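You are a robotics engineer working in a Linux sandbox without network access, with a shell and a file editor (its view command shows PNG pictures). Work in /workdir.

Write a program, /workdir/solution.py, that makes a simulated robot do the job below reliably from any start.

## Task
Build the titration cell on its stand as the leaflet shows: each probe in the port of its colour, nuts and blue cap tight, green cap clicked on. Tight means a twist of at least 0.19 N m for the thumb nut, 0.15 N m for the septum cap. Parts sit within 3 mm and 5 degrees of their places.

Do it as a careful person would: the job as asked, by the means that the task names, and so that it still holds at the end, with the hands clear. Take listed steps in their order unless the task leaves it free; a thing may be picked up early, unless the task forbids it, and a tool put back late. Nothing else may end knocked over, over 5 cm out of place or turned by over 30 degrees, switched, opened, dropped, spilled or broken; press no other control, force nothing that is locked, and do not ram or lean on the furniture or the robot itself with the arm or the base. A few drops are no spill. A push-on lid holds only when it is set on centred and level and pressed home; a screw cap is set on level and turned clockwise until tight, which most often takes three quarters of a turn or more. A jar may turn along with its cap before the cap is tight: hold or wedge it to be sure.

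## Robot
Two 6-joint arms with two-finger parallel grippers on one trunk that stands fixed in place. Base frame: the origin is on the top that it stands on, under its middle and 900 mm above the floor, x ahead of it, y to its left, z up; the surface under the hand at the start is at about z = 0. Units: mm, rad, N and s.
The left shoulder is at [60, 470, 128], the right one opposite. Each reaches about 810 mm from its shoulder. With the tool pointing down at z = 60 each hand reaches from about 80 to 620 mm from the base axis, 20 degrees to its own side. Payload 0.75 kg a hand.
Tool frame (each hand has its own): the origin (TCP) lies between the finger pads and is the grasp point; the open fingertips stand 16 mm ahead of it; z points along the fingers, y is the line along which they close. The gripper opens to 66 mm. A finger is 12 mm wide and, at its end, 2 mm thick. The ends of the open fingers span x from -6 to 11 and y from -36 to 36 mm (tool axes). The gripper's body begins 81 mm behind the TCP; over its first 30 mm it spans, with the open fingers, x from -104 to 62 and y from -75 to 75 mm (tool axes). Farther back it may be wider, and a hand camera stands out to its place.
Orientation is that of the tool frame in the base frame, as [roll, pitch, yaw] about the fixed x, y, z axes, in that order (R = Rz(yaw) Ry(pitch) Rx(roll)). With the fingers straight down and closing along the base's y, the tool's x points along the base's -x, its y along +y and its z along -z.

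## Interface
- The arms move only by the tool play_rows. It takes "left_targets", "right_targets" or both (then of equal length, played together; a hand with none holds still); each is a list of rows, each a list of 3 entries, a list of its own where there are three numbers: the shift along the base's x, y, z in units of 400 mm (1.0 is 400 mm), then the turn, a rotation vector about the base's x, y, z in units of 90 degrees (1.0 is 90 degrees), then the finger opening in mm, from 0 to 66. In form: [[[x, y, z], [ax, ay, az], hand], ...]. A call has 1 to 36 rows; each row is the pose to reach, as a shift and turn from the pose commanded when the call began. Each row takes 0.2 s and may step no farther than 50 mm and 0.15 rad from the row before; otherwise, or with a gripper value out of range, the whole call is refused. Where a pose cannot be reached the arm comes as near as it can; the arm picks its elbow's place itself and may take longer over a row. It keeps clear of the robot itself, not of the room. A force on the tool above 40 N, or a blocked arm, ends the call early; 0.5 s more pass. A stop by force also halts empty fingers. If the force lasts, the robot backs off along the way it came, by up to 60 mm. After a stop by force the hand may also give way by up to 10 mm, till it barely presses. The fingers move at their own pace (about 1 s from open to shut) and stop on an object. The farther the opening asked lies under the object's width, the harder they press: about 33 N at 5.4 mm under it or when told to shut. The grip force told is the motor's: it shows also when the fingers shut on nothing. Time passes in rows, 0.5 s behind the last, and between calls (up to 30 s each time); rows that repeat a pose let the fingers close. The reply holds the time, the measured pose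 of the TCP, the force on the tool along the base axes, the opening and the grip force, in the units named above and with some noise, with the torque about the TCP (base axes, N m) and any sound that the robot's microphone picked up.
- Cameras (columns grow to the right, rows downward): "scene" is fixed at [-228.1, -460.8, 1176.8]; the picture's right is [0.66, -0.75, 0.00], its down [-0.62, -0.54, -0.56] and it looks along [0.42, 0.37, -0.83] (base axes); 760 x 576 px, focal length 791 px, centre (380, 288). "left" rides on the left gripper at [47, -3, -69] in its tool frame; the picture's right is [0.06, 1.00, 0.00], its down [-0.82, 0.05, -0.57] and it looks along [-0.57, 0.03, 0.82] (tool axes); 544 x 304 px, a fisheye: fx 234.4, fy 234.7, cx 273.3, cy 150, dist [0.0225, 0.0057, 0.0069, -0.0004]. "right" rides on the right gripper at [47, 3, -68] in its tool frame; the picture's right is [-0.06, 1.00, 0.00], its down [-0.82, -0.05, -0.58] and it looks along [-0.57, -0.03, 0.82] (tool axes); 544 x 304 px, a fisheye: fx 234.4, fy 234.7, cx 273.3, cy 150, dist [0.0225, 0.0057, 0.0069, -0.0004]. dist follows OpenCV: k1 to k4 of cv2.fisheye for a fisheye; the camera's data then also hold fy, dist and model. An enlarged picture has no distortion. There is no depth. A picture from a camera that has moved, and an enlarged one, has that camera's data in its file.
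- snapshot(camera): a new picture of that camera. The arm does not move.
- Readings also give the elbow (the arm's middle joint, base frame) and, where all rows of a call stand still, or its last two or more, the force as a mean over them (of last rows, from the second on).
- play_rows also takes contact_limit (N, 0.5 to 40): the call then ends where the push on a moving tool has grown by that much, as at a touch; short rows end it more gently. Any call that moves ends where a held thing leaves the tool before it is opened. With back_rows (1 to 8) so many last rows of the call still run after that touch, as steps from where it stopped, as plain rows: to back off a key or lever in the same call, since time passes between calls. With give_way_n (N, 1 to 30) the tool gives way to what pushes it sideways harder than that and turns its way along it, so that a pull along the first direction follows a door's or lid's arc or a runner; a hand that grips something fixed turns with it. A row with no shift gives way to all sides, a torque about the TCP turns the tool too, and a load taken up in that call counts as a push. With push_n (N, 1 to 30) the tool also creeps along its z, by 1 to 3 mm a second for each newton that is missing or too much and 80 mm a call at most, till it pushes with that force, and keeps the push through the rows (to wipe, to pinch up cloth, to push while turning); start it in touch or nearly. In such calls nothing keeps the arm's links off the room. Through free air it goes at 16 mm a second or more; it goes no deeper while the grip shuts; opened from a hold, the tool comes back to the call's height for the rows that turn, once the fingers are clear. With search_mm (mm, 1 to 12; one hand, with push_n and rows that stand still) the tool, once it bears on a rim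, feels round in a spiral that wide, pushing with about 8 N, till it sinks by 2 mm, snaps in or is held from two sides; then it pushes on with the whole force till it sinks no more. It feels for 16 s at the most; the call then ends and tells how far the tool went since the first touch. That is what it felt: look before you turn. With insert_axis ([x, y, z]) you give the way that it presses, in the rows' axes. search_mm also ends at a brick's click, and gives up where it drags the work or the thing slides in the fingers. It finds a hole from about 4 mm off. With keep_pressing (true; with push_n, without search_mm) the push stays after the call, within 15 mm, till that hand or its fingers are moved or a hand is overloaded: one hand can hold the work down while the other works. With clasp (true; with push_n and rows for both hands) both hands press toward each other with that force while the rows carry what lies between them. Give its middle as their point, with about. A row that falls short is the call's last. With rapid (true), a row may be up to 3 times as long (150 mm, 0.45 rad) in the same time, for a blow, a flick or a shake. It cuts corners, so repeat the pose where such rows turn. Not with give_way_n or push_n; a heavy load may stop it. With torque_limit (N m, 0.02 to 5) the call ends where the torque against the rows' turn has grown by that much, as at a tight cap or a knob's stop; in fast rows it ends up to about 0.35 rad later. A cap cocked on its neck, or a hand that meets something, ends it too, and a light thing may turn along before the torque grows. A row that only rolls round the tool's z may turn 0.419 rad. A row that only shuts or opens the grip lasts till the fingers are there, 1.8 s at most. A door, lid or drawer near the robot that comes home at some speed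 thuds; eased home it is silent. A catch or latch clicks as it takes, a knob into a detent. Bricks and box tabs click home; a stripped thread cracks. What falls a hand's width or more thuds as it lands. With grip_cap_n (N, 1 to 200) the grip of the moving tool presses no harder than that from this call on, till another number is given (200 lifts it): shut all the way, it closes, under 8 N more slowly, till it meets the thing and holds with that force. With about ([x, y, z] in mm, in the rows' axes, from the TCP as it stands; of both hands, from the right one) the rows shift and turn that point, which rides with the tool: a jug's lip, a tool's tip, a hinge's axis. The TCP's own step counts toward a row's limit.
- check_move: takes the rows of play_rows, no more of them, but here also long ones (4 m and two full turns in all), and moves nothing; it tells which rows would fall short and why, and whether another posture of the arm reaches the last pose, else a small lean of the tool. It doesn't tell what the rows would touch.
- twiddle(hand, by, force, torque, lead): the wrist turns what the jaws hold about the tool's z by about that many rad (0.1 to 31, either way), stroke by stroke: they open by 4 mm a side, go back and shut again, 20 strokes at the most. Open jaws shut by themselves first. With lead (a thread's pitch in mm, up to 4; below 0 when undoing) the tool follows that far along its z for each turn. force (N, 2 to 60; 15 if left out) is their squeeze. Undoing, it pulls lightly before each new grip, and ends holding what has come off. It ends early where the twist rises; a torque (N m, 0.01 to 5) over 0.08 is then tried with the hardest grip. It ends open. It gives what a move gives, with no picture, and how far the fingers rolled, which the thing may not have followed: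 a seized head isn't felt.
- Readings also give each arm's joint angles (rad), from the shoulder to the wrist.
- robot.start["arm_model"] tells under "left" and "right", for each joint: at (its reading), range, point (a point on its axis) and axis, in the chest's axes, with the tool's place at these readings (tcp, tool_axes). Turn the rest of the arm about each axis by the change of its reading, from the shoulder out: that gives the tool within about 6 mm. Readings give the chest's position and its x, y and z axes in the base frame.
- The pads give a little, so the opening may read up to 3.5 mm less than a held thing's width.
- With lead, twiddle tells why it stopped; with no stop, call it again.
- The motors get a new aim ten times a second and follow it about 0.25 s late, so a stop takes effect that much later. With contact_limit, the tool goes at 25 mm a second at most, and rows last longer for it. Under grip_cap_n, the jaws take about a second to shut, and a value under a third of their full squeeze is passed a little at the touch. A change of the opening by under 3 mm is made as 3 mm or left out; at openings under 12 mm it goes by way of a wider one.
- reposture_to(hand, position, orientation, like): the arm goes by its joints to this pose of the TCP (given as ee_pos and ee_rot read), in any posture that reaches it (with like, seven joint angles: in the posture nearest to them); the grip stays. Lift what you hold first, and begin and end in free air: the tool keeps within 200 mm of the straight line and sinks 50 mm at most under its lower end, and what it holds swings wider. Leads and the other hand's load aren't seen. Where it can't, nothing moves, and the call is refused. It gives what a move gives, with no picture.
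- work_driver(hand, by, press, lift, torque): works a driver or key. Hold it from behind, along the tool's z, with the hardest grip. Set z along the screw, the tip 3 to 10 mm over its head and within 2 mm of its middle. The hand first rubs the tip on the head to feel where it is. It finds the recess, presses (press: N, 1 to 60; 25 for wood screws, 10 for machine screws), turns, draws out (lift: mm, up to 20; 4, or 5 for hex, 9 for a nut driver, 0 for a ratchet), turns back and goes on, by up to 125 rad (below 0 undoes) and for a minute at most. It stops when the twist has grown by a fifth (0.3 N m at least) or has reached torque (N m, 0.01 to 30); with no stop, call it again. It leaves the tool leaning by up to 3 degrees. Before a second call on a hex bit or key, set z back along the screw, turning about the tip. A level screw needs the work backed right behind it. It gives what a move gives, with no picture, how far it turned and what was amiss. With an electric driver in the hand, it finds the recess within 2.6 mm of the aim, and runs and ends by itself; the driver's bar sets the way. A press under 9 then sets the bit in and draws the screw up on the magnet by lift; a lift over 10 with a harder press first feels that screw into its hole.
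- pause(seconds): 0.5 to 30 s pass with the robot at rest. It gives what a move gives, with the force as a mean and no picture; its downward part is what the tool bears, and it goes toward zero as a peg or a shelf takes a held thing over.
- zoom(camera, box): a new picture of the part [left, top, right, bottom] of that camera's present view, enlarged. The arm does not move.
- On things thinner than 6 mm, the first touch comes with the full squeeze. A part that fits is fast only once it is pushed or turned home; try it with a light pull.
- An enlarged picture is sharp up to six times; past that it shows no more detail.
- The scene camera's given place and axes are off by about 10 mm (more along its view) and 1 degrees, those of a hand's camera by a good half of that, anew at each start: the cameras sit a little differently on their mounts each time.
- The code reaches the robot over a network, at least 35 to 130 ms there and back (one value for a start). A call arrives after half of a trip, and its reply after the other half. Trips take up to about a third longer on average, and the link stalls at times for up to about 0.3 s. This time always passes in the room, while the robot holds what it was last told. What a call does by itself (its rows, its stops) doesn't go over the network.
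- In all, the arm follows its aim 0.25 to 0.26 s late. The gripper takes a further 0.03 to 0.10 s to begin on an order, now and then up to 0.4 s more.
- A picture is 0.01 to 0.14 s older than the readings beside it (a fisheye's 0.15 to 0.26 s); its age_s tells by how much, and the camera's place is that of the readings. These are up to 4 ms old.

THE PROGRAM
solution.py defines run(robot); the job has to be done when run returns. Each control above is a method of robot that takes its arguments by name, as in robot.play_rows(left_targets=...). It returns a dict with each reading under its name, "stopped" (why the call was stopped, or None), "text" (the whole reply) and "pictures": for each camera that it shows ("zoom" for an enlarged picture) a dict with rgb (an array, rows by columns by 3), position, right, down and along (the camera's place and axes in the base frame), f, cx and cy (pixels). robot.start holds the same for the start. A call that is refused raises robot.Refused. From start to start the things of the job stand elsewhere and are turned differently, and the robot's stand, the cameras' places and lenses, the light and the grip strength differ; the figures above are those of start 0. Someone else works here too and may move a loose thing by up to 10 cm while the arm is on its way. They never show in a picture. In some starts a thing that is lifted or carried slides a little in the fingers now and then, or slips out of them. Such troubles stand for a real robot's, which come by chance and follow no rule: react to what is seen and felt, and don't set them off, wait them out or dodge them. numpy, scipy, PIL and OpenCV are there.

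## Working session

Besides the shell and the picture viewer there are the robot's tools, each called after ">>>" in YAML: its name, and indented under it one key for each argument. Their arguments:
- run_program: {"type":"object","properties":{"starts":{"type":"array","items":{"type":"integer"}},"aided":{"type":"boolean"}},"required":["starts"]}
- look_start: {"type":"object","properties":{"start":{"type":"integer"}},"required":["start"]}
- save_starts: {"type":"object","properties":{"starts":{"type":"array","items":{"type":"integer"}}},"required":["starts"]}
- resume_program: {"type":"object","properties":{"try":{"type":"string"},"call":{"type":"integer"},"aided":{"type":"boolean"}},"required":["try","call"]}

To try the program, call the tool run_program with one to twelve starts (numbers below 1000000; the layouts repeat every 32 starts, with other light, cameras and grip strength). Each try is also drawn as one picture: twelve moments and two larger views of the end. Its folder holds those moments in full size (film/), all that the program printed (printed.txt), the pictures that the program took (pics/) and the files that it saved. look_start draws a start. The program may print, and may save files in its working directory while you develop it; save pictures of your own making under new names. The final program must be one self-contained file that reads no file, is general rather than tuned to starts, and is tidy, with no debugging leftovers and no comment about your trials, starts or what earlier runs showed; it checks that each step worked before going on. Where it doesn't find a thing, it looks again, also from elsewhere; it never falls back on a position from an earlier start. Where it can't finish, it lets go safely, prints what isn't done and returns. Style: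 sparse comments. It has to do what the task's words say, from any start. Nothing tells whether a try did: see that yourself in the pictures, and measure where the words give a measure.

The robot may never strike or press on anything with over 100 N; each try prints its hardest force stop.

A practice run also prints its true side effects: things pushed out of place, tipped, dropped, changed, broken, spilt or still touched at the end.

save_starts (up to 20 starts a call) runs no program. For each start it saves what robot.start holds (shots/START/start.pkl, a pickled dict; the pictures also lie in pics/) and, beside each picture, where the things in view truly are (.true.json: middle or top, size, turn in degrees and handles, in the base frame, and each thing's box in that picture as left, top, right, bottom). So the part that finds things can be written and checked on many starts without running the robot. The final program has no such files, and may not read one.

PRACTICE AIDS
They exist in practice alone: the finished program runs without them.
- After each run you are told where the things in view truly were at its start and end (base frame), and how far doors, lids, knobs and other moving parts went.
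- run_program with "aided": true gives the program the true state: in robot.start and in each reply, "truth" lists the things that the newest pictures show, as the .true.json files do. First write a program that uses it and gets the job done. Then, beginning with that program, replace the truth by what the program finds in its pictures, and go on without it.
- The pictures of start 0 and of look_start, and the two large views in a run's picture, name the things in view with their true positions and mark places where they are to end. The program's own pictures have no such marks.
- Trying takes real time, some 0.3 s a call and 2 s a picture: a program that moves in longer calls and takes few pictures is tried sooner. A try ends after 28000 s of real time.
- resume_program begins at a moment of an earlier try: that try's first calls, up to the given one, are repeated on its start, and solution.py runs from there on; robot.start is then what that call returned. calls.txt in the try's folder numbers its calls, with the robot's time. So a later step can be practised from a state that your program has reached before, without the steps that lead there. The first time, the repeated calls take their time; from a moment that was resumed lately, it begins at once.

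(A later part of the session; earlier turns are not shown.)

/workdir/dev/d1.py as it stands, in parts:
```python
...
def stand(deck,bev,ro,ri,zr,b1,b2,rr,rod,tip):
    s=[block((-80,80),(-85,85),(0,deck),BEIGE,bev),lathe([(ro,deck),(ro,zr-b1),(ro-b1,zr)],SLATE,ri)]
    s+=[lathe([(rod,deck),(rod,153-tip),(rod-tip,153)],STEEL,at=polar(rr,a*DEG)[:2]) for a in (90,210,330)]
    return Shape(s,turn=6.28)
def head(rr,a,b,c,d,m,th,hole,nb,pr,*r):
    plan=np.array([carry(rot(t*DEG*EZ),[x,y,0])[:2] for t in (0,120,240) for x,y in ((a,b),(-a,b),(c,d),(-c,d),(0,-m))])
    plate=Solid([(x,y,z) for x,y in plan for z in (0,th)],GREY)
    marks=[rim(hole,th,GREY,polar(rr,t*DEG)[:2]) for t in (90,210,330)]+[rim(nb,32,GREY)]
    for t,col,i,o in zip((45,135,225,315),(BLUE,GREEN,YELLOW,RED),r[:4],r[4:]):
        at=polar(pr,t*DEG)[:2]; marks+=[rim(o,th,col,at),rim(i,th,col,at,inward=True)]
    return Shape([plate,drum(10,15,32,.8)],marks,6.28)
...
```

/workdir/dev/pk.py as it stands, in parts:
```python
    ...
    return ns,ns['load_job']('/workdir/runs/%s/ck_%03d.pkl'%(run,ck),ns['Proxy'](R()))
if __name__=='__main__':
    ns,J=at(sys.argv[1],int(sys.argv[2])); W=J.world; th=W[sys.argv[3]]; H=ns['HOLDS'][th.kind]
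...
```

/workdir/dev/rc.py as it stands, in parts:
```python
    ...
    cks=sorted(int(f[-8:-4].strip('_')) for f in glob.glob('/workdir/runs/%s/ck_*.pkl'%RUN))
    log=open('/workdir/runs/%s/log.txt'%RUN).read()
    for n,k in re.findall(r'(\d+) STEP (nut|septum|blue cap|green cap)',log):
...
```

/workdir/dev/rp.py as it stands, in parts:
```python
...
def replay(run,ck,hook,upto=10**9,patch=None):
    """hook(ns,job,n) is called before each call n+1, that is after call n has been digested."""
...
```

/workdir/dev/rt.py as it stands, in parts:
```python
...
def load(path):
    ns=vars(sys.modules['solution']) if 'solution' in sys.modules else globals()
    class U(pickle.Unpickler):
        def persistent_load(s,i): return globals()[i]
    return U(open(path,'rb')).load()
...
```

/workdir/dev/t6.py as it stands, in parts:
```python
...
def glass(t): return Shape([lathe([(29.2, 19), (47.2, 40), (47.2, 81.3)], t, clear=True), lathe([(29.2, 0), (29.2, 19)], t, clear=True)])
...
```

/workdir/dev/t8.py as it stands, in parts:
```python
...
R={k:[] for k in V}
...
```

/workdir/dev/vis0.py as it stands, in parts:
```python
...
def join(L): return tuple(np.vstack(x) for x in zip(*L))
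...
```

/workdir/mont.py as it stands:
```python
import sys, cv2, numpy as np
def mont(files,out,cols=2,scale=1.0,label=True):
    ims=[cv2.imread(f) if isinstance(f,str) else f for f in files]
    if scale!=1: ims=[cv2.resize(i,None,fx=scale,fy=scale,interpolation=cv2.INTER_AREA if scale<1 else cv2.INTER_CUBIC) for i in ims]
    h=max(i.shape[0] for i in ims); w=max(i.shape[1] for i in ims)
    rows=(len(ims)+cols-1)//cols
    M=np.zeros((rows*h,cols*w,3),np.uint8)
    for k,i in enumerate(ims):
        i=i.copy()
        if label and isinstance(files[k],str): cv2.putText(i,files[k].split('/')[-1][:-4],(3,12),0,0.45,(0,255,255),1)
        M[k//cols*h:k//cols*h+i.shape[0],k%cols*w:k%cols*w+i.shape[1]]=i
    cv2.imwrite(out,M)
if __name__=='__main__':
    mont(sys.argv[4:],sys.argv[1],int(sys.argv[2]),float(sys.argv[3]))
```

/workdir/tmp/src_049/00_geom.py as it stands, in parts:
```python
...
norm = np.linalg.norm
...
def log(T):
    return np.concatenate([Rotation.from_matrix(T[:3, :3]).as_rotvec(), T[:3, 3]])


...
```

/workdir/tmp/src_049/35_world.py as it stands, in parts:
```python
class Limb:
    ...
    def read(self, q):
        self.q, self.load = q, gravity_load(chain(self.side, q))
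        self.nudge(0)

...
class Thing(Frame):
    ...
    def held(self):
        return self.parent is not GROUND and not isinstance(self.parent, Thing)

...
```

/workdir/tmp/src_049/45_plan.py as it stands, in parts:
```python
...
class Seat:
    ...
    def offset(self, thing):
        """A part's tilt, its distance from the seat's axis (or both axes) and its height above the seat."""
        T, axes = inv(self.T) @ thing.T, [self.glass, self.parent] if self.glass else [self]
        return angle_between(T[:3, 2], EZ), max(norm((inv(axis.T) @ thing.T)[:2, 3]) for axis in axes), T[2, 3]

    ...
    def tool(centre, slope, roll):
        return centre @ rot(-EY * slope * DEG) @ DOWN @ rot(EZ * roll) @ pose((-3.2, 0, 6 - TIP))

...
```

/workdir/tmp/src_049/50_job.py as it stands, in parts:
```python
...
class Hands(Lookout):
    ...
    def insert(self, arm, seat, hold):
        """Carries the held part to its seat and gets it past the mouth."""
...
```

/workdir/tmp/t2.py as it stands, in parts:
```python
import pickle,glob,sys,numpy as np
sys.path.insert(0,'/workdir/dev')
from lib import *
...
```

```bash
cd /workdir; cat > dev/cx3.py <<'E'
import pickle,glob,numpy as np
for g in sorted(glob.glob('runs/*/calls.pkl')):
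    if g<'runs/030': continue
    calls=pickle.load(open(g,'rb'))
    rows=[]
    for n,(name,k,rep) in enumerate(calls,1):
        now={u['name']:u for u in rep.get('truth') or []}
        if name not in('zoom','snapshot') or not all(x in now for x in('cell stirrer stand','glass titration cell','stirring cross')): continue
        s,gl,c=(np.array(now[x]['centre']) for x in('cell stirrer stand','glass titration cell','stirring cross'))
        if abs(c[2]-48)>1.5 or np.hypot(*(c-s)[:2])>15: continue
        a=np.radians(now['cell stirrer stand']['yaw']); R=np.array([[np.cos(a),np.sin(a)],[-np.sin(a),np.cos(a)]])
        seal=now.get('seal ring'); head=now.get('cell head')
        ph=0
        if seal and abs(seal['centre'][2]-119)<3: ph=1
        if head and abs(head['centre'][2]-141)<3: ph=2
        rows.append((n,ph,*(R@(gl-s)[:2]),*(R@(c-s)[:2])))
    if not rows: continue
    r=np.array(rows); r[:,1]=np.maximum.accumulate(r[:,1])
    out=g[5:-10].ljust(14)
    for ph in(0,2):
        q=r[r[:,1]==ph]
        if ph==0: q=q[-4:]
        if len(q):
            m=q[:,2:].mean(0); out+=' | n%3d g(%4.1f,%4.1f) c(%4.1f,%4.1f) |g|%.1f |c|%.1f |c-g|%.1f'%(len(q),*m,np.hypot(*m[:2]),np.hypot(*m[2:]),np.hypot(*(m[2:]-m[:2])))
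    print(out)
E
python dev/cx3.py
```

```text
030_start15    | n 10 g( 1.0,-0.7) c( 6.1, 1.6) |g|1.2 |c|6.3 |c-g|5.5
031_start15    | n  5 g( 2.1,-0.9) c( 2.8,-0.2) |g|2.2 |c|2.8 |c-g|1.0
032_start0     | n  4 g( 0.5, 2.2) c( 0.3, 3.1) |g|2.2 |c|3.2 |c-g|1.0 | n145 g(-0.5, 2.0) c( 0.2, 2.8) |g|2.1 |c|2.8 |c-g|1.0
032_start14    | n  4 g( 1.5,-1.7) c( 0.2,-2.2) |g|2.2 |c|2.2 |c-g|1.4 | n130 g( 0.9,-0.3) c( 0.3,-1.2) |g|1.0 |c|1.3 |c-g|1.1
032_start17    | n  4 g( 1.0,-0.2) c( 2.0,-0.3) |g|1.0 |c|2.0 |c-g|1.0 | n152 g( 0.2,-0.8) c( 0.4,-0.1) |g|0.8 |c|0.4 |c-g|0.7
032_start3     | n  4 g( 2.9, 0.9) c( 2.9, 0.9) |g|3.0 |c|3.0 |c-g|0.0 | n135 g( 1.9, 0.4) c( 1.9, 0.4) |g|1.9 |c|1.9 |c-g|0.0
032_start4     | n  4 g(-2.0, 0.9) c(-2.0, 0.9) |g|2.2 |c|2.2 |c-g|0.0 | n148 g(-0.7, 0.6) c(-0.3, 0.1) |g|0.9 |c|0.3 |c-g|0.6
033_start1     | n  4 g( 2.0,-0.1) c( 2.0,-0.1) |g|2.0 |c|2.0 |c-g|0.0 | n137 g( 1.9,-0.1) c( 1.1, 0.5) |g|1.9 |c|1.2 |c-g|1.0
033_start10    | n  4 g( 1.9, 1.1) c( 3.9, 1.3) |g|2.2 |c|4.1 |c-g|2.0 | n109 g( 1.7, 1.0) c( 3.7, 2.0) |g|2.0 |c|4.2 |c-g|2.2
033_start12    | n  4 g( 2.1, 0.6) c( 0.2, 1.0) |g|2.2 |c|1.0 |c-g|2.0 | n111 g( 1.3, 0.7) c(-0.1, 1.0) |g|1.5 |c|1.0 |c-g|1.5
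033_start13    | n  4 g(-1.0,-1.0) c( 0.0,-2.0) |g|1.4 |c|2.0 |c-g|1.4 | n 81 g( 0.1,-2.0) c( 1.1,-2.1) |g|2.0 |c|2.3 |c-g|1.0
033_start15    | n  4 g( 1.0, 2.0) c( 0.3, 2.8) |g|2.2 |c|2.8 |c-g|1.0 | n148 g( 1.1, 0.6) c(-0.2, 2.1) |g|1.2 |c|2.2 |c-g|2.0
033_start18    | n  4 g( 0.9, 1.1) c( 0.0, 0.0) |g|1.4 |c|0.0 |c-g|1.4 | n116 g( 1.0, 0.0) c(-0.0,-1.0) |g|1.0 |c|1.0 |c-g|1.4
033_start36    | n  4 g(-1.4, 0.2) c(-1.4, 0.2) |g|1.4 |c|1.4 |c-g|0.0 | n147 g(-1.3, 1.4) c(-1.2, 0.3) |g|1.9 |c|1.3 |c-g|1.1
033_start5     | n  4 g( 0.9,-2.0) c( 0.9,-2.0) |g|2.2 |c|2.2 |c-g|0.0 | n329 g( 1.0, 0.0) c( 2.7,-0.7) |g|1.0 |c|2.7 |c-g|1.9
033_start6     | n  4 g( 1.0, 1.0) c( 0.0, 0.0) |g|1.4 |c|0.0 |c-g|1.4 | n120 g( 0.0, 0.1) c(-0.2,-0.3) |g|0.2 |c|0.4 |c-g|0.5
033_start7     | n  4 g(-1.9,-0.7) c(-2.6, 1.1) |g|2.0 |c|2.8 |c-g|2.0 | n111 g(-0.3,-0.1) c(-1.7, 1.1) |g|0.3 |c|2.1 |c-g|1.9
033_start9     | n  4 g( 2.0, 1.0) c( 2.0, 1.0) |g|2.2 |c|2.2 |c-g|0.0 | n119 g( 0.0, 0.9) c(-0.1, 1.1) |g|0.9 |c|1.1 |c-g|0.2
036_start11    | n  4 g(-1.0,-2.0) c(-1.1,-3.0) |g|2.2 |c|3.2 |c-g|1.0 | n122 g(-0.9, 1.7) c(-0.9,-0.0) |g|1.9 |c|0.9 |c-g|1.7
036_start16    | n  4 g( 0.2, 1.0) c(-1.6, 2.3) |g|1.0 |c|2.8 |c-g|2.2 | n133 g(-0.8, 1.2) c(-1.6, 2.3) |g|1.4 |c|2.8 |c-g|1.4
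036_start19    | n  4 g(-0.6,-1.3) c(-0.6,-1.3) |g|1.4 |c|1.4 |c-g|0.0 | n118 g(-0.1,-0.4) c(-0.8,-0.7) |g|0.5 |c|1.1 |c-g|0.7
036_start2     | n  4 g( 0.0, 0.0) c( 0.8, 1.2) |g|0.0 |c|1.4 |c-g|1.4 | n113 g( 0.9, 1.1) c( 1.4, 1.6) |g|1.4 |c|2.2 |c-g|0.8
036_start35    | n  4 g( 1.4, 2.4) c( 0.4, 2.2) |g|2.8 |c|2.2 |c-g|1.0 | n138 g( 0.6, 1.8) c(-0.4, 1.9) |g|1.9 |c|2.0 |c-g|1.1
036_start37    | n  4 g( 1.1, 0.9) c( 2.1, 1.9) |g|1.4 |c|2.8 |c-g|1.4 | n116 g( 1.1, 0.9) c( 2.1, 1.9) |g|1.5 |c|2.8 |c-g|1.4
036_start42    | n  4 g(-1.0,-1.0) c(-0.0,-1.0) |g|1.4 |c|1.0 |c-g|1.0 | n106 g( 0.0,-0.9) c( 1.0,-0.4) |g|0.9 |c|1.1 |c-g|1.1
036_start46    | n  4 g( 2.2, 0.2) c( 3.2,-0.2) |g|2.2 |c|3.2 |c-g|1.0 | n130 g( 3.0,-0.1) c( 3.0,-0.3) |g|3.0 |c|3.0 |c-g|0.2
036_start47    | n  4 g( 1.0, 2.0) c( 0.8, 0.6) |g|2.2 |c|1.0 |c-g|1.4 | n147 g( 0.4, 2.4) c( 0.4, 1.2) |g|2.5 |c|1.2 |c-g|1.3
036_start49    | n  4 g( 1.9,-0.7) c( 0.6,-1.3) |g|2.0 |c|1.4 |c-g|1.4 | n147 g( 1.9, 0.0) c( 0.6,-0.4) |g|1.9 |c|0.7 |c-g|1.4
036_start50    | n  4 g( 0.8, 3.0) c( 2.4, 1.1) |g|3.2 |c|2.7 |c-g|2.5 | n109 g( 0.9,-0.2) c( 2.2,-1.9) |g|1.0 |c|2.9 |c-g|2.2
036_start8     | n  4 g(-1.0,-0.1) c(-1.0,-0.1) |g|1.0 |c|1.0 |c-g|0.0 | n126 g(-1.6,-0.0) c(-0.8,-0.1) |g|1.6 |c|0.8 |c-g|0.9
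037_start64    | n  4 g(-0.4, 1.9) c(-0.4, 1.9) |g|2.0 |c|2.0 |c-g|0.0 | n142 g(-0.5, 1.9) c(-0.7, 1.9) |g|2.0 |c|2.0 |c-g|0.2
037_start65    | n  4 g( 1.0, 1.0) c(-1.0, 0.0) |g|1.4 |c|1.0 |c-g|2.2 | n113 g( 0.4, 0.8) c(-1.4, 0.7) |g|0.9 |c|1.5 |c-g|1.8
037_start67    | n  4 g( 0.4, 2.2) c(-1.2, 0.7) |g|2.2 |c|1.4 |c-g|2.2 | n138 g( 0.3, 2.0) c(-1.6, 1.5) |g|2.0 |c|2.2 |c-g|2.0
037_start68    | n  4 g(-0.6, 0.8) c( 1.0, 2.0) |g|1.0 |c|2.2 |c-g|2.0 | n148 g(-1.3, 0.2) c(-0.3, 1.9) |g|1.3 |c|1.9 |c-g|2.0
037_start70    | n  4 g( 1.0, 2.0) c( 0.0, 3.0) |g|2.2 |c|3.0 |c-g|1.4 | n119 g( 1.0, 2.8) c( 0.8, 2.8) |g|2.9 |c|3.0 |c-g|0.2
037_start71    | n  4 g(-0.9,-0.4) c(-2.6, 1.1) |g|1.0 |c|2.8 |c-g|2.2 | n110 g(-1.4, 0.3) c(-1.8, 1.4) |g|1.4 |c|2.3 |c-g|1.2
037_start73    | n  4 g( 1.0, 2.0) c( 0.0, 1.0) |g|2.2 |c|1.0 |c-g|1.4 | n118 g( 0.1, 2.0) c( 0.0, 1.0) |g|2.0 |c|1.0 |c-g|1.0
037_start76    | n  4 g( 2.1, 0.6) c( 1.0,-0.2) |g|2.2 |c|1.0 |c-g|1.4 | n 42 g( 1.2, 1.0) c( 1.0, 0.1) |g|1.6 |c|1.0 |c-g|1.0
037_start77    | n  4 g(-0.0,-1.0) c( 1.0,-0.0) |g|1.0 |c|1.0 |c-g|1.4 | n106 g(-0.9,-0.0) c( 0.1,-0.0) |g|0.9 |c|0.1 |c-g|1.0
037_start79    | n  4 g( 0.6,-0.8) c(-0.8,-0.6) |g|1.0 |c|1.0 |c-g|1.4 | n147 g( 0.7,-0.8) c(-1.1,-0.2) |g|1.1 |c|1.1 |c-g|1.9
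037_start81    | n  4 g( 0.9,-0.5) c( 1.4, 0.4) |g|1.0 |c|1.4 |c-g|1.0 | n147 g( 1.2,-0.8) c( 1.5, 0.3) |g|1.4 |c|1.5 |c-g|1.2
038_start100   | n  4 g(-0.8,-0.6) c(-1.6,-1.3) |g|1.0 |c|2.0 |c-g|1.0 | n153 g(-1.1,-0.6) c(-1.8,-2.4) |g|1.2 |c|3.0 |c-g|1.9
038_start66    | n  4 g( 0.0, 0.0) c(-1.0,-0.2) |g|0.0 |c|1.0 |c-g|1.0 | n110 g( 0.1, 0.2) c(-0.3, 0.9) |g|0.2 |c|0.9 |c-g|0.8
038_start69    | n  4 g( 0.0, 0.0) c(-0.1,-2.0) |g|0.0 |c|2.0 |c-g|2.0 | n113 g( 0.0, 0.8) c(-0.9,-1.1) |g|0.8 |c|1.5 |c-g|2.2
038_start72    | n  4 g(-0.9,-1.1) c(-0.9,-2.1) |g|1.4 |c|2.2 |c-g|1.0 | n122 g(-0.9,-1.1) c(-0.9,-2.1) |g|1.4 |c|2.2 |c-g|1.0
038_start74    | n  4 g( 0.5, 1.9) c( 0.3, 1.0) |g|2.0 |c|1.0 |c-g|1.0 | n143 g( 1.3, 1.5) c( 1.1, 0.4) |g|2.0 |c|1.1 |c-g|1.1
038_start75    | n  4 g( 0.9,-2.0) c( 1.0,-1.0) |g|2.2 |c|1.4 |c-g|1.0 | n137 g( 0.6,-2.0) c( 0.8,-1.9) |g|2.1 |c|2.1 |c-g|0.2
038_start76    | n  4 g( 2.0,-0.3) c( 1.0,-0.2) |g|2.0 |c|1.0 |c-g|1.0 | n108 g( 1.8,-1.2) c( 1.4,-1.2) |g|2.2 |c|1.9 |c-g|0.4
038_start78    | n  4 g( 1.9,-0.7) c( 2.8,-1.1) |g|2.0 |c|3.0 |c-g|1.0 | n130 g( 2.0,-0.5) c( 2.3,-0.9) |g|2.1 |c|2.5 |c-g|0.4
038_start80    | n  4 g( 2.0,-0.4) c( 1.0,-0.2) |g|2.0 |c|1.0 |c-g|1.0 | n110 g( 2.0, 0.4) c( 1.1, 0.7) |g|2.0 |c|1.3 |c-g|1.0
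038_start82    | n  4 g( 0.9, 2.0) c( 2.0, 0.1) |g|2.2 |c|2.0 |c-g|2.2 | n 35 g( 1.0, 1.2) c( 2.0,-0.1) |g|1.5 |c|2.0 |c-g|1.7
038_start83    | n  4 g(-1.6,-1.5) c(-1.3,-2.5) |g|2.2 |c|2.8 |c-g|1.0 | n110 g(-0.7,-1.4) c(-0.6,-1.6) |g|1.6 |c|1.7 |c-g|0.3
038_start99    | n  4 g(-0.4, 2.0) c( 0.8, 1.2) |g|2.0 |c|1.4 |c-g|1.4 | n181 g(-0.5, 2.7) c( 0.6, 2.1) |g|2.8 |c|2.2 |c-g|1.3
```

```bash
cd /workdir; awk '/STEP cross/,/STEP seal/' runs/038_start100/log.txt | cut -c1-190 | tail -42; ls runs/038_start100 | head -30
```

```text
207 PICK cross right slope 13 [ 372. -113.    6.]
208    . play l 11 t387 p [ 376.4 -101.    68.2] F [ 1.2 -1.8 -3.8] Mz 0.13 q-1.25 w 17.80 0.00  
209    . play l 29 t394 p [420.3 608.5 278.3] F [6.  2.4 3.4] Mz 0.00 q-0.33 w 17.80 0.00  
210    . play l 17 t398 p [190.1 684.3 313.7] F [ 0.8  0.5 -0.6] Mz -0.01 q0.03 w 17.80 0.00  
211    . play r 23 t403 p [ 455.3 -321.4  235.3] F [-5.6 -1.8 -3.6] Mz -0.03 q-0.32 w 21.60 0.10  
212    . play r 18 t407 p [ 376.1 -106.6  141. ] F [-0.4  0.7  2.8] Mz 0.04 q-0.45 w 21.60 0.10  
213    # r f495 fing88/1 drai100/0!(10) gree95/0 sept98/0 cros97/10
213       cross true [ 374. -124.    6.] tilt0 z[0.0, 12.0] est-true [ 1.   5.8 -0.3] | stand true [2.5 6.3 1.2]
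214    . play r 12 t410 p [ 377.4 -111.6   36. ] F [0.3 0.4 2. ] Mz 0.00 q-0.82 w 21.60 0.10  
215    # r f541 fing95/1 gree100/0 cros97/0
215       cross true [ 374. -124.    6.] tilt0 z[0.0, 12.0] est-true [ 1.   5.9 -0.4] | stand true [2.5 6.3 1.2]
216    . play r 4 t412 p [ 376.  -110.7   20.5] F [ 0.8 -0.4  3. ] Mz 0.05 q-0.83 w 21.60 0.10  
217    . play r 2 t413 p [ 376.1 -110.5   20.4] F [-1.1 -1.6 -0.4] Mz 0.00 q-0.83 w 21.60 0.00  
218    . play r 1 t414 p [ 376.2 -110.4   20.6] F [-0.8 -0.1 -0.4] Mz -0.02 q-0.84 w 8.80 33.20  
218 PLACE cross [ 438.22 -246.15   42.7 ]
219    . play r 16 t418 p [ 377.1 -111.4  139. ] F [ 1.4  1.  -4.1] Mz -0.02 q-0.77 w 8.80 33.20  
220    # s f768 rack98/0 head74/0 elec91/0 drai100/0 dosi100/0 seal97/0 dryi81/0 blue97/0 gree94/0 nut100/0 nut100/0 nut91/0 sept99/0 stan59/0
220       cross true [ 375. -124.  125.] tilt0 z[118.0, 131.0] est-true [-0.1  5.7 -1. ] inhand [ 0.3  0.  -0.4 -0.7 -0.2 -0.5] | stand true [2.5 6.3 1.2]
221    . play r 26 t424 p [ 453.9 -258.   186. ] F [6.2 4.4 1.2] Mz 0.02 q0.76 w 8.80 32.90  
222    # r f477 stan77/1!(9) glas79/0
222       cross true [ 437. -253.  170.] tilt0 z[164.0, 176.0] est-true [ 2.8  7.3 -0.8] inhand [ 0.3  0.  -0.4 -0.7 -0.2 -0.5] | stand true [2.5 6.3 1.2]
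223    . play r 6 t426 p [ 453.5 -257.3  150.1] F [0.2 0.9 2.3] Mz -0.03 q0.78 w 8.80 33.00  
224    # r f476 stan84/2!(5) glas70/0
224       cross true [ 436. -252.  134.] tilt0 z[128.0, 140.0] est-true [ 2.9  6.9 -0.5] inhand [ 0.3  0.  -0.4 -0.7 -0.2 -0.5] | stand true [2.5 6.3 1.2]
225    . play r 10 t429 p [ 452.6 -258.4   74.3] F [-0.9  0.   1.4] Mz 0.00 q0.83 w 8.80 33.20  
226    # s f3985 head49/0!(7) stan73/0
226       cross true [ 435. -254.   58.] tilt0 z[52.0, 64.0] est-true [ 2.6  7.4 -0.5] inhand [ 0.3  0.  -0.4 -0.7 -0.2 -0.5] | stand true [2.5 6.3 1.2]
227    # r f272 glas62/1
227       cross true [ 435. -254.   58.] tilt0 z[52.0, 64.0] est-true [ 2.5  7.6 -0.1] inhand [ 0.3  0.  -0.3 -0.7 -0.2 -0.5] | stand true [2.5 6.3 1.2]
228    . play r 3 t431 p [ 453.3 -257.8   69.5] F [ 1.4 -0.1  2. ] Mz -0.03 q0.83 w 8.80 32.70  
229    . play r 3 t432 p [ 453.8 -257.4   68.6] F [-3.  -1.2  0.2] Mz -0.02 q0.83 w 8.80 33.10  
230    . play r 4 t434 p [ 454.5 -257.2   64. ] F [-0.3  1.   5.2] Mz -0.04 q0.83 w 8.80 33.20  
230 seated -0.96
231    . play r 2 t435 p [ 454.6 -257.2   64. ] F [-1.3 -1.1 -1. ] Mz 0.02 q0.83 w 8.80 33.30  
232    . play r 1 t436 p [ 454.6 -256.9   64.1] F [0.8 0.8 0. ] Mz -0.02 q0.83 w 12.30 0.10  
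233    . play r 14 t439 p [ 429.7 -254.1  181.2] F [ 0.6  0.5 -3.4] Mz 0.04 q0.81 w 12.30 0.00  
234    # r f608 fing84/1 stan72/1!(12) glas60/2 cros82/1
234       cross true [ 438. -252.   48.] tilt0 z[42.0, 54.0] est-true [2.2 6.6 0.4] | stand true [2.6 6.3 1.2]
235    # s f4380 stan69/1
235       cross true [ 438. -252.   48.] tilt0 z[42.0, 54.0] est-true [2.2 6.6 0.4] | stand true [2.6 6.3 1.2]
235 ended [(True, False), (False, False)] [ -0.24  -0.11 117.92  -0.84  -1.33  -0.11]
235 STEP seal ring real 576 cpu 48
calls.pkl
calls.txt
ck_040.pkl
ck_122.pkl
ck_135.pkl
ck_159.pkl
ck_184.pkl
ck_235.pkl
ck_259.pkl
ck_283.pkl
ck_344.pkl
ck_432.pkl
ck_604.pkl
ck_630.pkl
ck_708.pkl
ck_718.pkl
ck_758.pkl
ck_786.pkl
ck_809.pkl
ck_835.pkl
ck_861.pkl
ck_917.pkl
film
film.png
log.txt
ov
pics
printed.txt
solution.py
```

```bash
cd /workdir; cat > dev/cx4.py <<'E'
import glob,re,numpy as np
def arr(s): return np.array([float(x) for x in s.split()])
E=[]
for g in sorted(glob.glob('runs/*/log.txt')):
    if not 'runs/036'<g<'runs/045': continue
    t=open(g).read()
    if 'STEP cross' not in t or 'STEP seal' not in t: continue
    t=t[t.index('STEP cross'):t.index('STEP seal')].split('\n')
    out=[]
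    last=None
    for l in t:
        m=re.search(r'cross true \[(.*?)\].*?est-true \[(.*?)\].*\| stand.*?\[(.*?)\]',l)
        if m: last=arr(m[2])-arr(m[3])
        m=re.search(r'ended (\[.*\]) \[(.*?)\]',l)
        if m and last is not None:
            o=arr(m[2]); out.append('%s off(%4.1f %4.1f) esterr(%4.1f %4.1f)=%.1f'%(m[1].replace('True','T').replace('False','F').replace('np.','').replace('_',''),o[3],o[4],*last[:2],np.hypot(*last[:2]))); e=last[:2]
    if out: E.append(e); print(g[5:-8].ljust(13),' || '.join(out))
E=np.array(E); print(E.mean(0),E.std(0))
E
python dev/cx4.py
```

```text
036_start11   [(T, F), (F, F)] off(-0.6  2.5) esterr( 1.0 -0.3)=1.0 || [(T, F), (F, F)] off( 0.6 -1.3) esterr( 1.2 -0.3)=1.2
036_start16   [(T, F), (F, F)] off(-1.0  1.8) esterr( 0.0 -0.6)=0.6 || [(T, F), (F, F)] off(-0.9  1.4) esterr( 1.0 -0.6)=1.2
036_start19   [(T, F), (F, F)] off(-0.6 -0.6) esterr( 0.3  0.1)=0.3
036_start2    [(T, F), (F, F)] off( 0.5  0.8) esterr( 0.2  0.2)=0.3
036_start35   [(T, F), (F, F)] off(-0.6  0.6) esterr(-0.7  1.1)=1.3
036_start37   [(T, F), (F, F)] off( 1.2  1.5) esterr(-0.1  0.7)=0.7
036_start42   [(T, F), (F, F)] off( 0.2 -1.3) esterr(-0.9  0.2)=0.9
036_start46   [(T, F), (F, F)] off( 0.8  0.0) esterr(-0.4  1.2)=1.3
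036_start47   [(T, F), (F, F)] off( 0.3 -0.4) esterr( 0.1  0.2)=0.2
036_start49   [(T, F), (F, F)] off( 1.1  1.4) esterr(-0.7  0.9)=1.1 || [(T, F), (F, F)] off(-0.9 -0.1) esterr(-1.1  0.7)=1.3
036_start50   [(T, F), (F, F)] off( 1.8 -0.7) esterr(-1.0  0.9)=1.3
036_start8    [(T, F), (F, F)] off( 0.1  0.4) esterr(-0.5  0.5)=0.7
037_start64   [(T, F), (F, F)] off(-0.7  0.8) esterr( 0.5  0.0)=0.5
037_start65   [(T, F), (F, F)] off(-0.8  0.0) esterr( 0.5 -0.2)=0.5
037_start67   [(T, F), (F, F)] off(-1.6  0.4) esterr( 0.5  0.5)=0.7
037_start68   [(T, F), (F, F)] off( 0.3  1.5) esterr( 1.0 -0.7)=1.2
037_start70   [(T, F), (F, F)] off( 1.0  0.8) esterr( 1.1  0.0)=1.1 || [(T, F), (F, F)] off(-0.4  0.7) esterr(-1.8 -0.1)=1.8
037_start71   [(T, F), (F, F)] off(-0.8  1.0) esterr(-0.8  0.7)=1.1
037_start73   [(T, F), (F, F)] off(-0.3 -1.1) esterr(-1.8  0.0)=1.8
037_start76   [(T, F), (F, F)] off( 0.1 -0.4) esterr( 0.3  0.1)=0.3
037_start77   [(T, F), (F, F)] off( 3.8  3.3) esterr( 0.1 -2.0)=2.0 || [(T, F), (F, F)] off( 0.5  0.5) esterr(-0.7 -1.0)=1.2
037_start79   [(T, F), (F, F)] off(-1.2  0.5) esterr( 0.7 -0.3)=0.8
037_start81   [(T, F), (F, F)] off( 0.8  1.0) esterr( 0.1  0.3)=0.3
038_start100  [(T, F), (F, F)] off(-0.8 -1.3) esterr(-0.4  0.3)=0.5
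038_start66   [(T, F), (F, F)] off(-0.8  0.0) esterr( 0.2 -0.3)=0.4
038_start69   [(T, F), (F, F)] off(-0.3 -1.7) esterr( 0.5  0.1)=0.5
038_start72   [(T, F), (F, F)] off( 0.0 -0.8) esterr(-0.9  0.6)=1.1
038_start74   [(T, F), (F, F)] off(-0.2 -1.0) esterr(-1.2 -0.2)=1.2
038_start75   [(T, F), (F, F)] off( 0.5 -0.3) esterr( 0.0  0.0)=0.0
038_start76   [(T, F), (F, F)] off( 0.2 -0.2) esterr(-0.4  0.0)=0.4
038_start78   [(T, F), (F, F)] off( 0.7 -0.3) esterr( 0.3  1.5)=1.5
038_start80   [(T, F), (F, F)] off(-0.4  0.6) esterr(-1.0  0.6)=1.2
038_start82   [(T, F), (F, F)] off( 1.3 -1.4) esterr(-0.9  0.2)=0.9
038_start83   [(T, F), (F, F)] off(-1.7 -1.5) esterr( 0.1 -1.4)=1.4 || [(T, F), (F, F)] off(-0.2 -1.2) esterr( 1.0 -1.0)=1.4
038_start99   [(T, F), (F, F)] off(-1.5  0.6) esterr(-0.3 -0.2)=0.4 || [(T, F), (F, F)] off( 0.7 -0.3) esterr(-0.4  0.3)=0.5
[-0.18857143  0.18      ] [0.77709033 0.55897866]
```

```bash
cd /workdir; cat > tmp/mc.py <<'E'
import numpy as np
r=np.random.default_rng(0); N=200000; nm=lambda v:np.linalg.norm(v,axis=-1)
def clip(v,m=2.0): return v*np.minimum(1,m/nm(v))[:,None]
n=lambda s:r.normal(0,s,(N,2))
def sim(tols,share=.5,mode='axes'):
    g=clip(n(1.6)); es=n(.45); eg=n(.4)
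    ge=g+eg-es
    done=np.zeros(N,bool); c=np.zeros((N,2)); k=np.zeros(N)
    for i,t in enumerate(tols+[99]):
        cn=es+share*ge+n(.8)+n(2.5)*(r.random((N,1))<.03)
        c=np.where(done[:,None],c,cn); k+=~done
        ce=c+n(.3)-es
        if mode=='axes': ok=np.maximum(nm(ce),nm(ce-ge))<t
        else: ok=nm(ce-share*ge)<t
        done|=ok
    g1=clip(.75*g+n(.7))
    return 'stand %.3f glass %.3f retakes %.2f'%((nm(c-g+g1)>3).mean(),(nm(c-g)>3).mean(),k.mean()-1)
for a in(([2.2,2.2],),([1.8,2.1],),([1.8,2.0,2.2,2.4],),([1.6,1.8,2.0,2.3],),([1.2,1.4,1.7,2],.5,'seat'),([1.4,1.6,1.9],.5,'seat'),([1.4,1.6,1.9],.4,'seat'),([1.4,1.6,1.9],.3,'seat'),([1.2,1.4,1.7,2],.35,'seat'),([2.2,2.2],.35)): print(a,sim(*a))
E
python tmp/mc.py
```

```text
([2.2, 2.2],) stand 0.009 glass 0.003 retakes 0.33
([1.8, 2.1],) stand 0.009 glass 0.006 retakes 0.62
([1.8, 2.0, 2.2, 2.4],) stand 0.004 glass 0.001 retakes 0.74
([1.6, 1.8, 2.0, 2.3],) stand 0.005 glass 0.002 retakes 1.09
([1.2, 1.4, 1.7, 2], 0.5, 'seat') stand 0.003 glass 0.001 retakes 0.52
([1.4, 1.6, 1.9], 0.5, 'seat') stand 0.004 glass 0.001 retakes 0.34
([1.4, 1.6, 1.9], 0.4, 'seat') stand 0.005 glass 0.003 retakes 0.34
([1.4, 1.6, 1.9], 0.3, 'seat') stand 0.005 glass 0.009 retakes 0.34
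([1.2, 1.4, 1.7, 2], 0.35, 'seat') stand 0.004 glass 0.004 retakes 0.52
([2.2, 2.2], 0.35) stand 0.009 glass 0.007 retakes 0.37
```

```bash
cd /workdir; cat dev/crops.py; ls runs/049_start308/pics | wc -l; ls runs/049_start308/pics | head -8; sed -n 1,3p runs/049_start308/calls.txt; cat dev/rp.py | head -40
```

```text
"""crops.py RUN x y z [from to] : crops round a point of all pictures of a run that show it."""
import json,glob,cv2,sys,numpy as np
run=sys.argv[1]; P=np.array(sys.argv[2:5],float); a,b=map(int,sys.argv[5:7]); size=float(sys.argv[7]) if len(sys.argv)>7 else 45
out=[]
for f in sorted(glob.glob('/workdir/runs/%s/pics/*_zoom.json'%run),key=lambda f:int(f.split('/')[-1].split('_')[0])):
    n=int(f.split('/')[-1].split('_')[0])
    if not a<=n<=b: continue
    d=json.load(open(f)); R=np.array([d['right'],d['down'],d['along']]); p=R@(P-d['position'])
    if p[2]<20: continue
    uv=p[:2]/p[2]*d['f']+[d['cx'],d['cy']]; im=cv2.imread(f[:-4]+'png'); r=size*d['f']/p[2]
    if not(0<uv[0]<im.shape[1] and 0<uv[1]<im.shape[0]): continue
    s=100/r; M=np.array([[s,0,100-s*uv[0]],[0,s,100-s*uv[1]]]); c=cv2.warpAffine(im,M,(200,200),flags=cv2.INTER_CUBIC)
    cv2.putText(c,'%d %.0f'%(n,p[2]),(2,14),0,.5,(0,255,255),1); out.append(c)
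out=out[:48]; out+=[np.zeros((200,200,3),np.uint8)]*(-len(out)%8)
cv2.imwrite(sys.argv[8] if len(sys.argv)>8 else '/workdir/tmp/m.png',np.vstack([np.hstack(out[i:i+8]) for i in range(0,len(out),8)])); print(len(out))
536
000_left.json
000_left.png
000_right.json
000_right.png
000_scene.json
000_scene.png
007_scene.json
007_scene.png
1 7.8 s play_rows
2 11.4 s play_rows
3 19.2 s play_rows
"""Offline replay of a run folder with its own solution.py, from a checkpoint."""
import pickle,json,glob,os,sys,cv2,numpy as np,tempfile,types
sys.path.insert(0,'/workdir')
from mont import mont
class End(BaseException): pass
def files(run):
    folder='/workdir/runs/'+run; calls=pickle.load(open(folder+'/calls.pkl','rb'))
    fs=sorted([f for f in glob.glob(folder+'/pics/*.png') if int(os.path.basename(f).split('_')[0])>0],key=lambda f:int(os.path.basename(f).split('_')[0]))
    idx=[n for n,c in enumerate(calls,1) if c[0] in('zoom','snapshot')]
    assert len(fs)==len(idx),(len(fs),len(idx))
    return calls,dict(zip(idx,fs))
def picture(f):
    d=json.load(open(f[:-4]+'.json')); d['rgb']=cv2.imread(f)[...,::-1].copy(); return d
def replay(run,ck,hook,upto=10**9,patch=None):
    """hook(ns,job,n) is called before each call n+1, that is after call n has been digested."""
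    folder='/workdir/runs/'+run; calls,pics=files(run); os.chdir(tempfile.mkdtemp())
    mod=types.ModuleType('solution'); sys.modules['solution']=mod; ns=mod.__dict__
    exec(compile(open(folder+'/solution.py').read(),'solution','exec'),ns); ns['_save']=lambda J:None
    if patch: patch(ns)
    D=ns['D']; D.n=ck; box={}
    class R:
        start={'truth':[]}; Refused=type('Refused',(Exception,),{})
        def __getattr__(s,name):
            def f(**k):
                n=D.n; hook(ns,box['J'],n-1)
                if n>min(upto,len(calls)): raise End
                c=calls[n-1]; assert c[0]==name,(n,name,c[0]); rep=dict(c[2])
                if n in pics: rep['pictures']={'zoom' if name=='zoom' else k['camera']:picture(pics[n])}
                return rep
            return f
    box['J']=ns['load_job']('%s/ck_%03d.pkl'%(folder,ck),ns['Proxy'](R()))
    try: getattr(box['J'],'work',box['J'].build)()
    except End: pass
    return ns,box['J']
```

```bash
cd /workdir; python - <<'E'
import json,glob,numpy as np
for run,P,t in(('049_start308',(458,-254,48),(380,560)),('049_start294',(305,151,48),(150,450))):
    T={int(l.split()[0]):float(l.split()[1]) for l in open('runs/%s/calls.txt'%run)}
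    print(run,[n for n in T if t[0]<T[n]<t[1]][::20])
E
python dev/crops.py 049_start308 458 -254 48 200 330 75 tmp/m.png; python dev/crops.py 049_start294 305 151 48 90 230 75 tmp/m2.png
```

```text
049_start308 [204, 224, 244, 264, 284, 304, 324]
049_start294 [53, 73, 93, 113, 133, 153, 173, 193, 213, 233]
32
24
```

View /workdir/tmp/m.png

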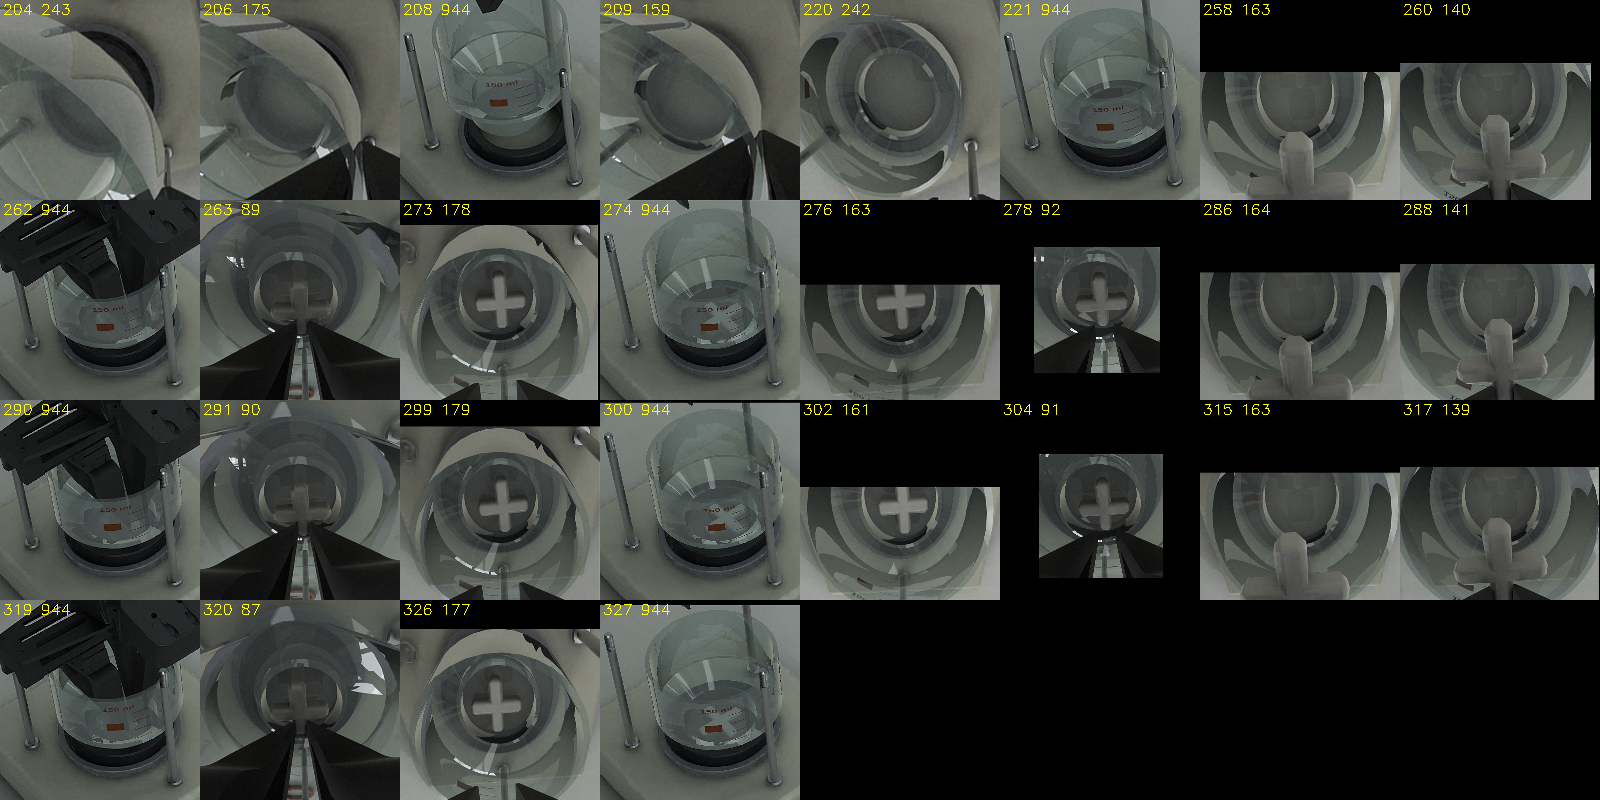

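View /workdir/tmp/m2.png

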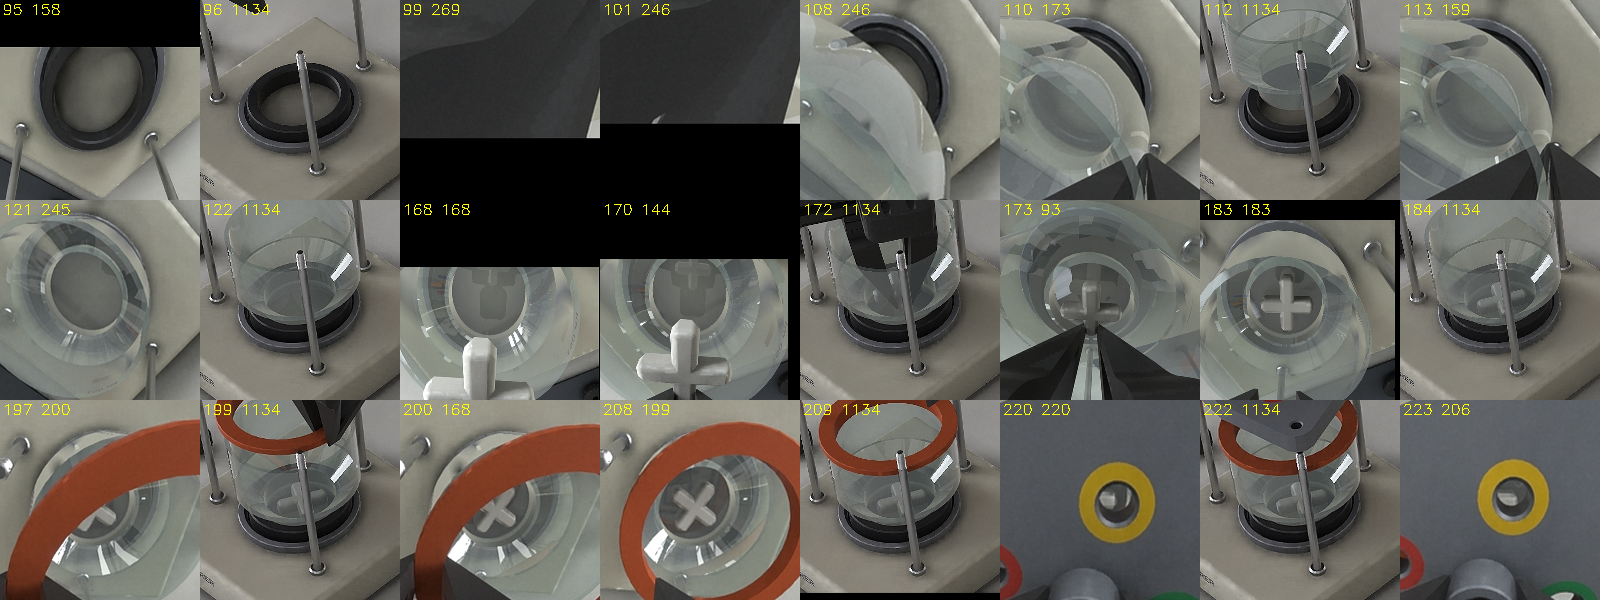

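```bash
cd /workdir; nproc; cat > dev/cx5.py <<'E'
import sys,glob,re,pickle,numpy as np
from multiprocessing import Pool
sys.path.insert(0,'/workdir/dev')
from rp import *
def one(run):
    t=open('/workdir/runs/%s/log.txt'%run).read()
    a=re.search(r'(\d+) STEP cross',t); b=re.search(r'(\d+) STEP seal',t)
    if not(a and b): return run,[]
    recs=[]
    def patch(ns):
        inv,D=ns['inv'],ns['D']
        def off(seat,th,ax): return ax.T@(th.T[:2,3]-seat.T[:2,3])
        def axes(arm):
            y=arm.limb.tool.T[:2,1]; y=y/np.linalg.norm(y); return np.array([[y[1],y[0]],[-y[0],y[1]]])
        cur={}
        def settled(J,r,arm,*a,**k):
            if arm.held and arm.held.kind=='cross' and D.seat.sunk: cur.clear(); cur['ax']=axes(arm); cur['settle']=off(D.seat,arm.held,cur['ax']); cur['side']=arm.side
        def relaxed(arm,r):
            if arm.held and arm.held.kind=='cross' and D.seat.sunk and cur: cur['rel']=off(D.seat,arm.held,cur['ax']); cur['h']=D.seat.offset(arm.held)[2]; cur['g0']=cur['ax'].T@(D.seat.glass.T[:2,3]-D.seat.parent.T[:2,3])
        def insp(J,r,arm,th):
            if th.kind=='cross' and cur: cur['end']=off(D.seat,th,cur['ax']); cur['g1']=cur['ax'].T@(D.seat.glass.T[:2,3]-D.seat.parent.T[:2,3]); recs.append(dict(cur))
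        ns['wrap_'](ns['Hands'],'settle',after=settled); ns['wrap_'](ns['Arm'],'relax',after=relaxed); ns['wrap_'](ns['Hands'],'inspect',after=insp)
    try: replay(run,int(a[1]),lambda *a:None,int(b[1]),patch)
    except Exception as e: return run,recs+[repr(e)[:80]]
    return run,recs
if __name__=='__main__':
    runs=[g.split('/')[-2] for g in sorted(glob.glob('/workdir/runs/03[678]_*/log.txt'))]
    np.set_printoptions(suppress=True,precision=1)
    R=Pool(4,maxtasksperchild=1).map(one,runs,1)
    pickle.dump(R,open('/workdir/tmp/cx5.pkl','wb'))
    for run,recs in R:
        for c in recs: print(run.ljust(13),c if isinstance(c,str) else ' '.join('%s(%4.1f %4.1f)'%(k,*c[k]) for k in('settle','rel','end','g0','g1'))+' %s h%.1f'%(c['side'][0],c['h']))
E
time OMP_NUM_THREADS=1 OPENBLAS_NUM_THREADS=1 python dev/cx5.py 2>&1 | tail -60
```

```text
2
036_start11   settle(-0.1 -0.2) rel(-0.9  0.5) end(-1.7  1.8) g0(-0.8 -0.9) g1( 0.5  1.8) l h-1.1
036_start11   settle(-0.4 -0.2) rel( 0.4 -1.4) end( 1.2 -0.8) g0( 0.5  1.8) g1( 0.5  1.8) l h-1.1
036_start16   settle(-0.1 -0.2) rel(-0.7 -0.3) end(-1.7  1.1) g0( 1.2  0.2) g1( 2.0  0.4) l h-0.7
036_start16   settle(-0.4  0.0) rel(-0.8 -0.6) end( 0.0 -1.7) g0(-1.2  1.3) g1(-0.3 -0.3) l h-0.8
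036_start19   settle(-0.3 -0.5) rel(-0.2  0.0) end( 0.8  0.2) g0( 0.6  1.5) g1( 1.2  0.5) r h-0.7
036_start2    settle(-0.3 -0.3) rel(-0.2 -0.2) end( 0.8 -0.5) g0(-0.7  1.3) g1( 0.7 -0.2) l h-0.4
036_start35   settle( 0.4  1.1) rel(-0.1  0.7) end( 0.6  0.6) g0(-1.0 -0.3) g1( 1.6 -0.6) r h-1.1
036_start37   settle(-0.6  0.1) rel(-0.3  1.3) end( 0.3  1.9) g0(-1.0 -0.4) g1(-0.1  0.4) l h1.7
036_start42   settle(-0.3 -0.4) rel( 0.2 -0.6) end( 0.5  1.2) g0(-0.3 -0.6) g1( 1.3  0.6) r h-0.2
036_start46   settle( 0.6  0.3) rel( 1.0  0.8) end( 0.7  0.4) g0(-0.0  0.9) g1( 1.8  0.9) l h-0.4
036_start47   settle(-1.2  1.2) rel(-1.2  0.9) end(-0.4 -0.3) g0( 0.8 -1.1) g1( 1.9 -0.4) r h-0.9
036_start49   settle(-0.3 -0.2) rel( 0.6  0.3) end( 0.3  1.8) g0(-0.9 -0.9) g1( 1.6  0.6) r h-1.1
036_start49   settle(-0.4  0.3) rel(-0.5  0.3) end(-0.7 -0.6) g0( 1.6  0.6) g1( 1.6  0.5) r h-0.8
036_start50   settle(-0.3 -0.5) rel(-0.1 -0.8) end(-0.7 -1.8) g0(-1.0  1.3) g1( 1.3 -0.3) l h-1.2
036_start8    settle(-0.4  0.5) rel( 0.5 -0.1) end(-0.3 -0.3) g0( 0.2 -1.2) g1( 0.8 -1.0) l h-0.7
037_start64   settle( 0.2  0.2) rel( 0.8  1.5) end( 0.8  0.7) g0(-0.7 -1.2) g1( 2.0  0.2) l h0.4
037_start65   settle(-0.2 -0.5) rel( 0.4 -0.2) end(-0.7 -0.4) g0(-1.4  0.3) g1(-0.6  0.6) l h-1.3
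037_start67   settle( 0.0 -0.1) rel( 0.4  0.4) end( 0.4  1.6) g0(-1.3 -1.1) g1( 1.2  0.1) r h-0.7
037_start68   settle(-0.1  0.0) rel(-1.0 -0.4) end(-1.0 -1.1) g0(-0.0 -1.5) g1( 0.4 -1.6) r h-0.8
037_start70   settle( 0.2  0.1) rel( 0.4  0.1) end( 0.4  1.2) g0(-0.7  2.0) g1( 1.5  1.4) l h-0.4
037_start70   settle(-0.3  0.1) rel( 0.0 -0.1) end( 0.6  0.4) g0( 0.3 -2.4) g1( 0.9 -1.0) l h0.3
037_start71   settle(-0.3 -0.1) rel( 0.4 -0.4) end( 0.2 -1.2) g0(-0.2  1.1) g1( 1.4 -0.2) r h-1.0
037_start73   settle( 0.3  0.5) rel( 0.2  0.1) end(-1.1  0.3) g0(-0.4 -1.2) g1( 0.5 -0.6) l h0.3
037_start76   settle(-0.2 -0.4) rel(-0.1  0.3) end( 0.3 -0.2) g0(-0.6  1.3) g1( 0.4  1.6) l h1.6
037_start77   settle( 3.8  0.6) rel(-0.5 -0.1) end(-4.9 -1.0) g0(-0.9  0.6) g1(-1.2 -1.0) l h-0.3
037_start77   settle(-0.2 -0.5) rel(-0.6  0.0) end(-0.7 -0.2) g0(-1.5 -0.8) g1( 0.6 -0.9) l h-1.3
037_start79   settle(-0.3 -0.4) rel(-0.3  1.5) end( 0.5  1.2) g0(-1.4 -1.0) g1(-0.7 -0.6) r h0.9
037_start81   settle(-0.3  0.3) rel( 0.2  1.0) end( 0.2  1.3) g0(-0.0 -0.4) g1( 1.8  0.1) r h-1.4
038_start100  settle(-0.2  0.5) rel( 0.5  0.8) end( 1.4  0.7) g0(-0.7 -0.9) g1( 0.1 -0.6) r h-1.0
038_start66   settle( 0.0 -0.5) rel( 0.6 -0.7) end(-0.0  0.8) g0(-1.0  1.4) g1(-0.1  0.1) l h-0.4
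038_start69   settle( 0.2 -0.0) rel(-0.0 -0.4) end(-1.7  0.3) g0(-1.2  1.6) g1( 0.4 -0.5) l h-1.3
038_start72   settle(-0.1 -0.1) rel( 0.7  0.0) end( 0.4  0.7) g0( 0.1 -0.1) g1( 0.6  0.1) l h-0.6
038_start74   settle(-0.1 -0.1) rel( 0.0 -0.5) end(-1.0  0.2) g0(-0.5 -2.0) g1( 1.4 -0.7) r h-0.2
038_start75   settle(-0.3  0.1) rel( 0.2  0.1) end( 0.6 -0.0) g0(-0.2 -1.7) g1( 1.2 -1.0) l h-0.7
038_start76   settle( 0.0  0.4) rel(-0.2 -0.5) end( 0.3 -0.1) g0( 0.5 -0.5) g1( 1.2 -0.1) l h-1.2
038_start78   settle(-0.2  0.1) rel( 0.1  0.8) end( 0.7  0.1) g0( 0.1  1.2) g1( 1.4  0.5) l h-0.4
038_start80   settle( 0.2 -0.2) rel(-0.7  0.1) end(-0.6  0.3) g0( 0.7 -0.2) g1( 0.9  0.2) l h-1.1
038_start82   settle( 0.3 -0.5) rel( 0.5 -0.9) end(-1.4 -1.3) g0(-1.5 -0.8) g1( 1.0 -1.0) l h-0.6
038_start83   settle(-0.5  0.2) rel( 1.6 -1.6) end( 2.2  0.4) g0( 1.0  0.9) g1( 1.2 -0.2) r h2.1
038_start83   settle( 0.3  0.4) rel( 0.6  0.3) end( 0.7  1.0) g0( 1.7 -0.1) g1( 1.2 -0.4) r h-0.1
038_start99   settle( 0.1 -0.0) rel(-0.1  0.4) end( 0.6  1.5) g0(-2.1 -0.4) g1( 1.6  1.0) r h-0.0
038_start99   settle( 0.1 -0.0) rel(-0.9 -0.8) end(-0.3 -0.7) g0( 1.4  1.2) g1( 2.3  0.2) r h-0.5
real	0m46.879s
user	1m24.116s
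sys	0m2.075s
```

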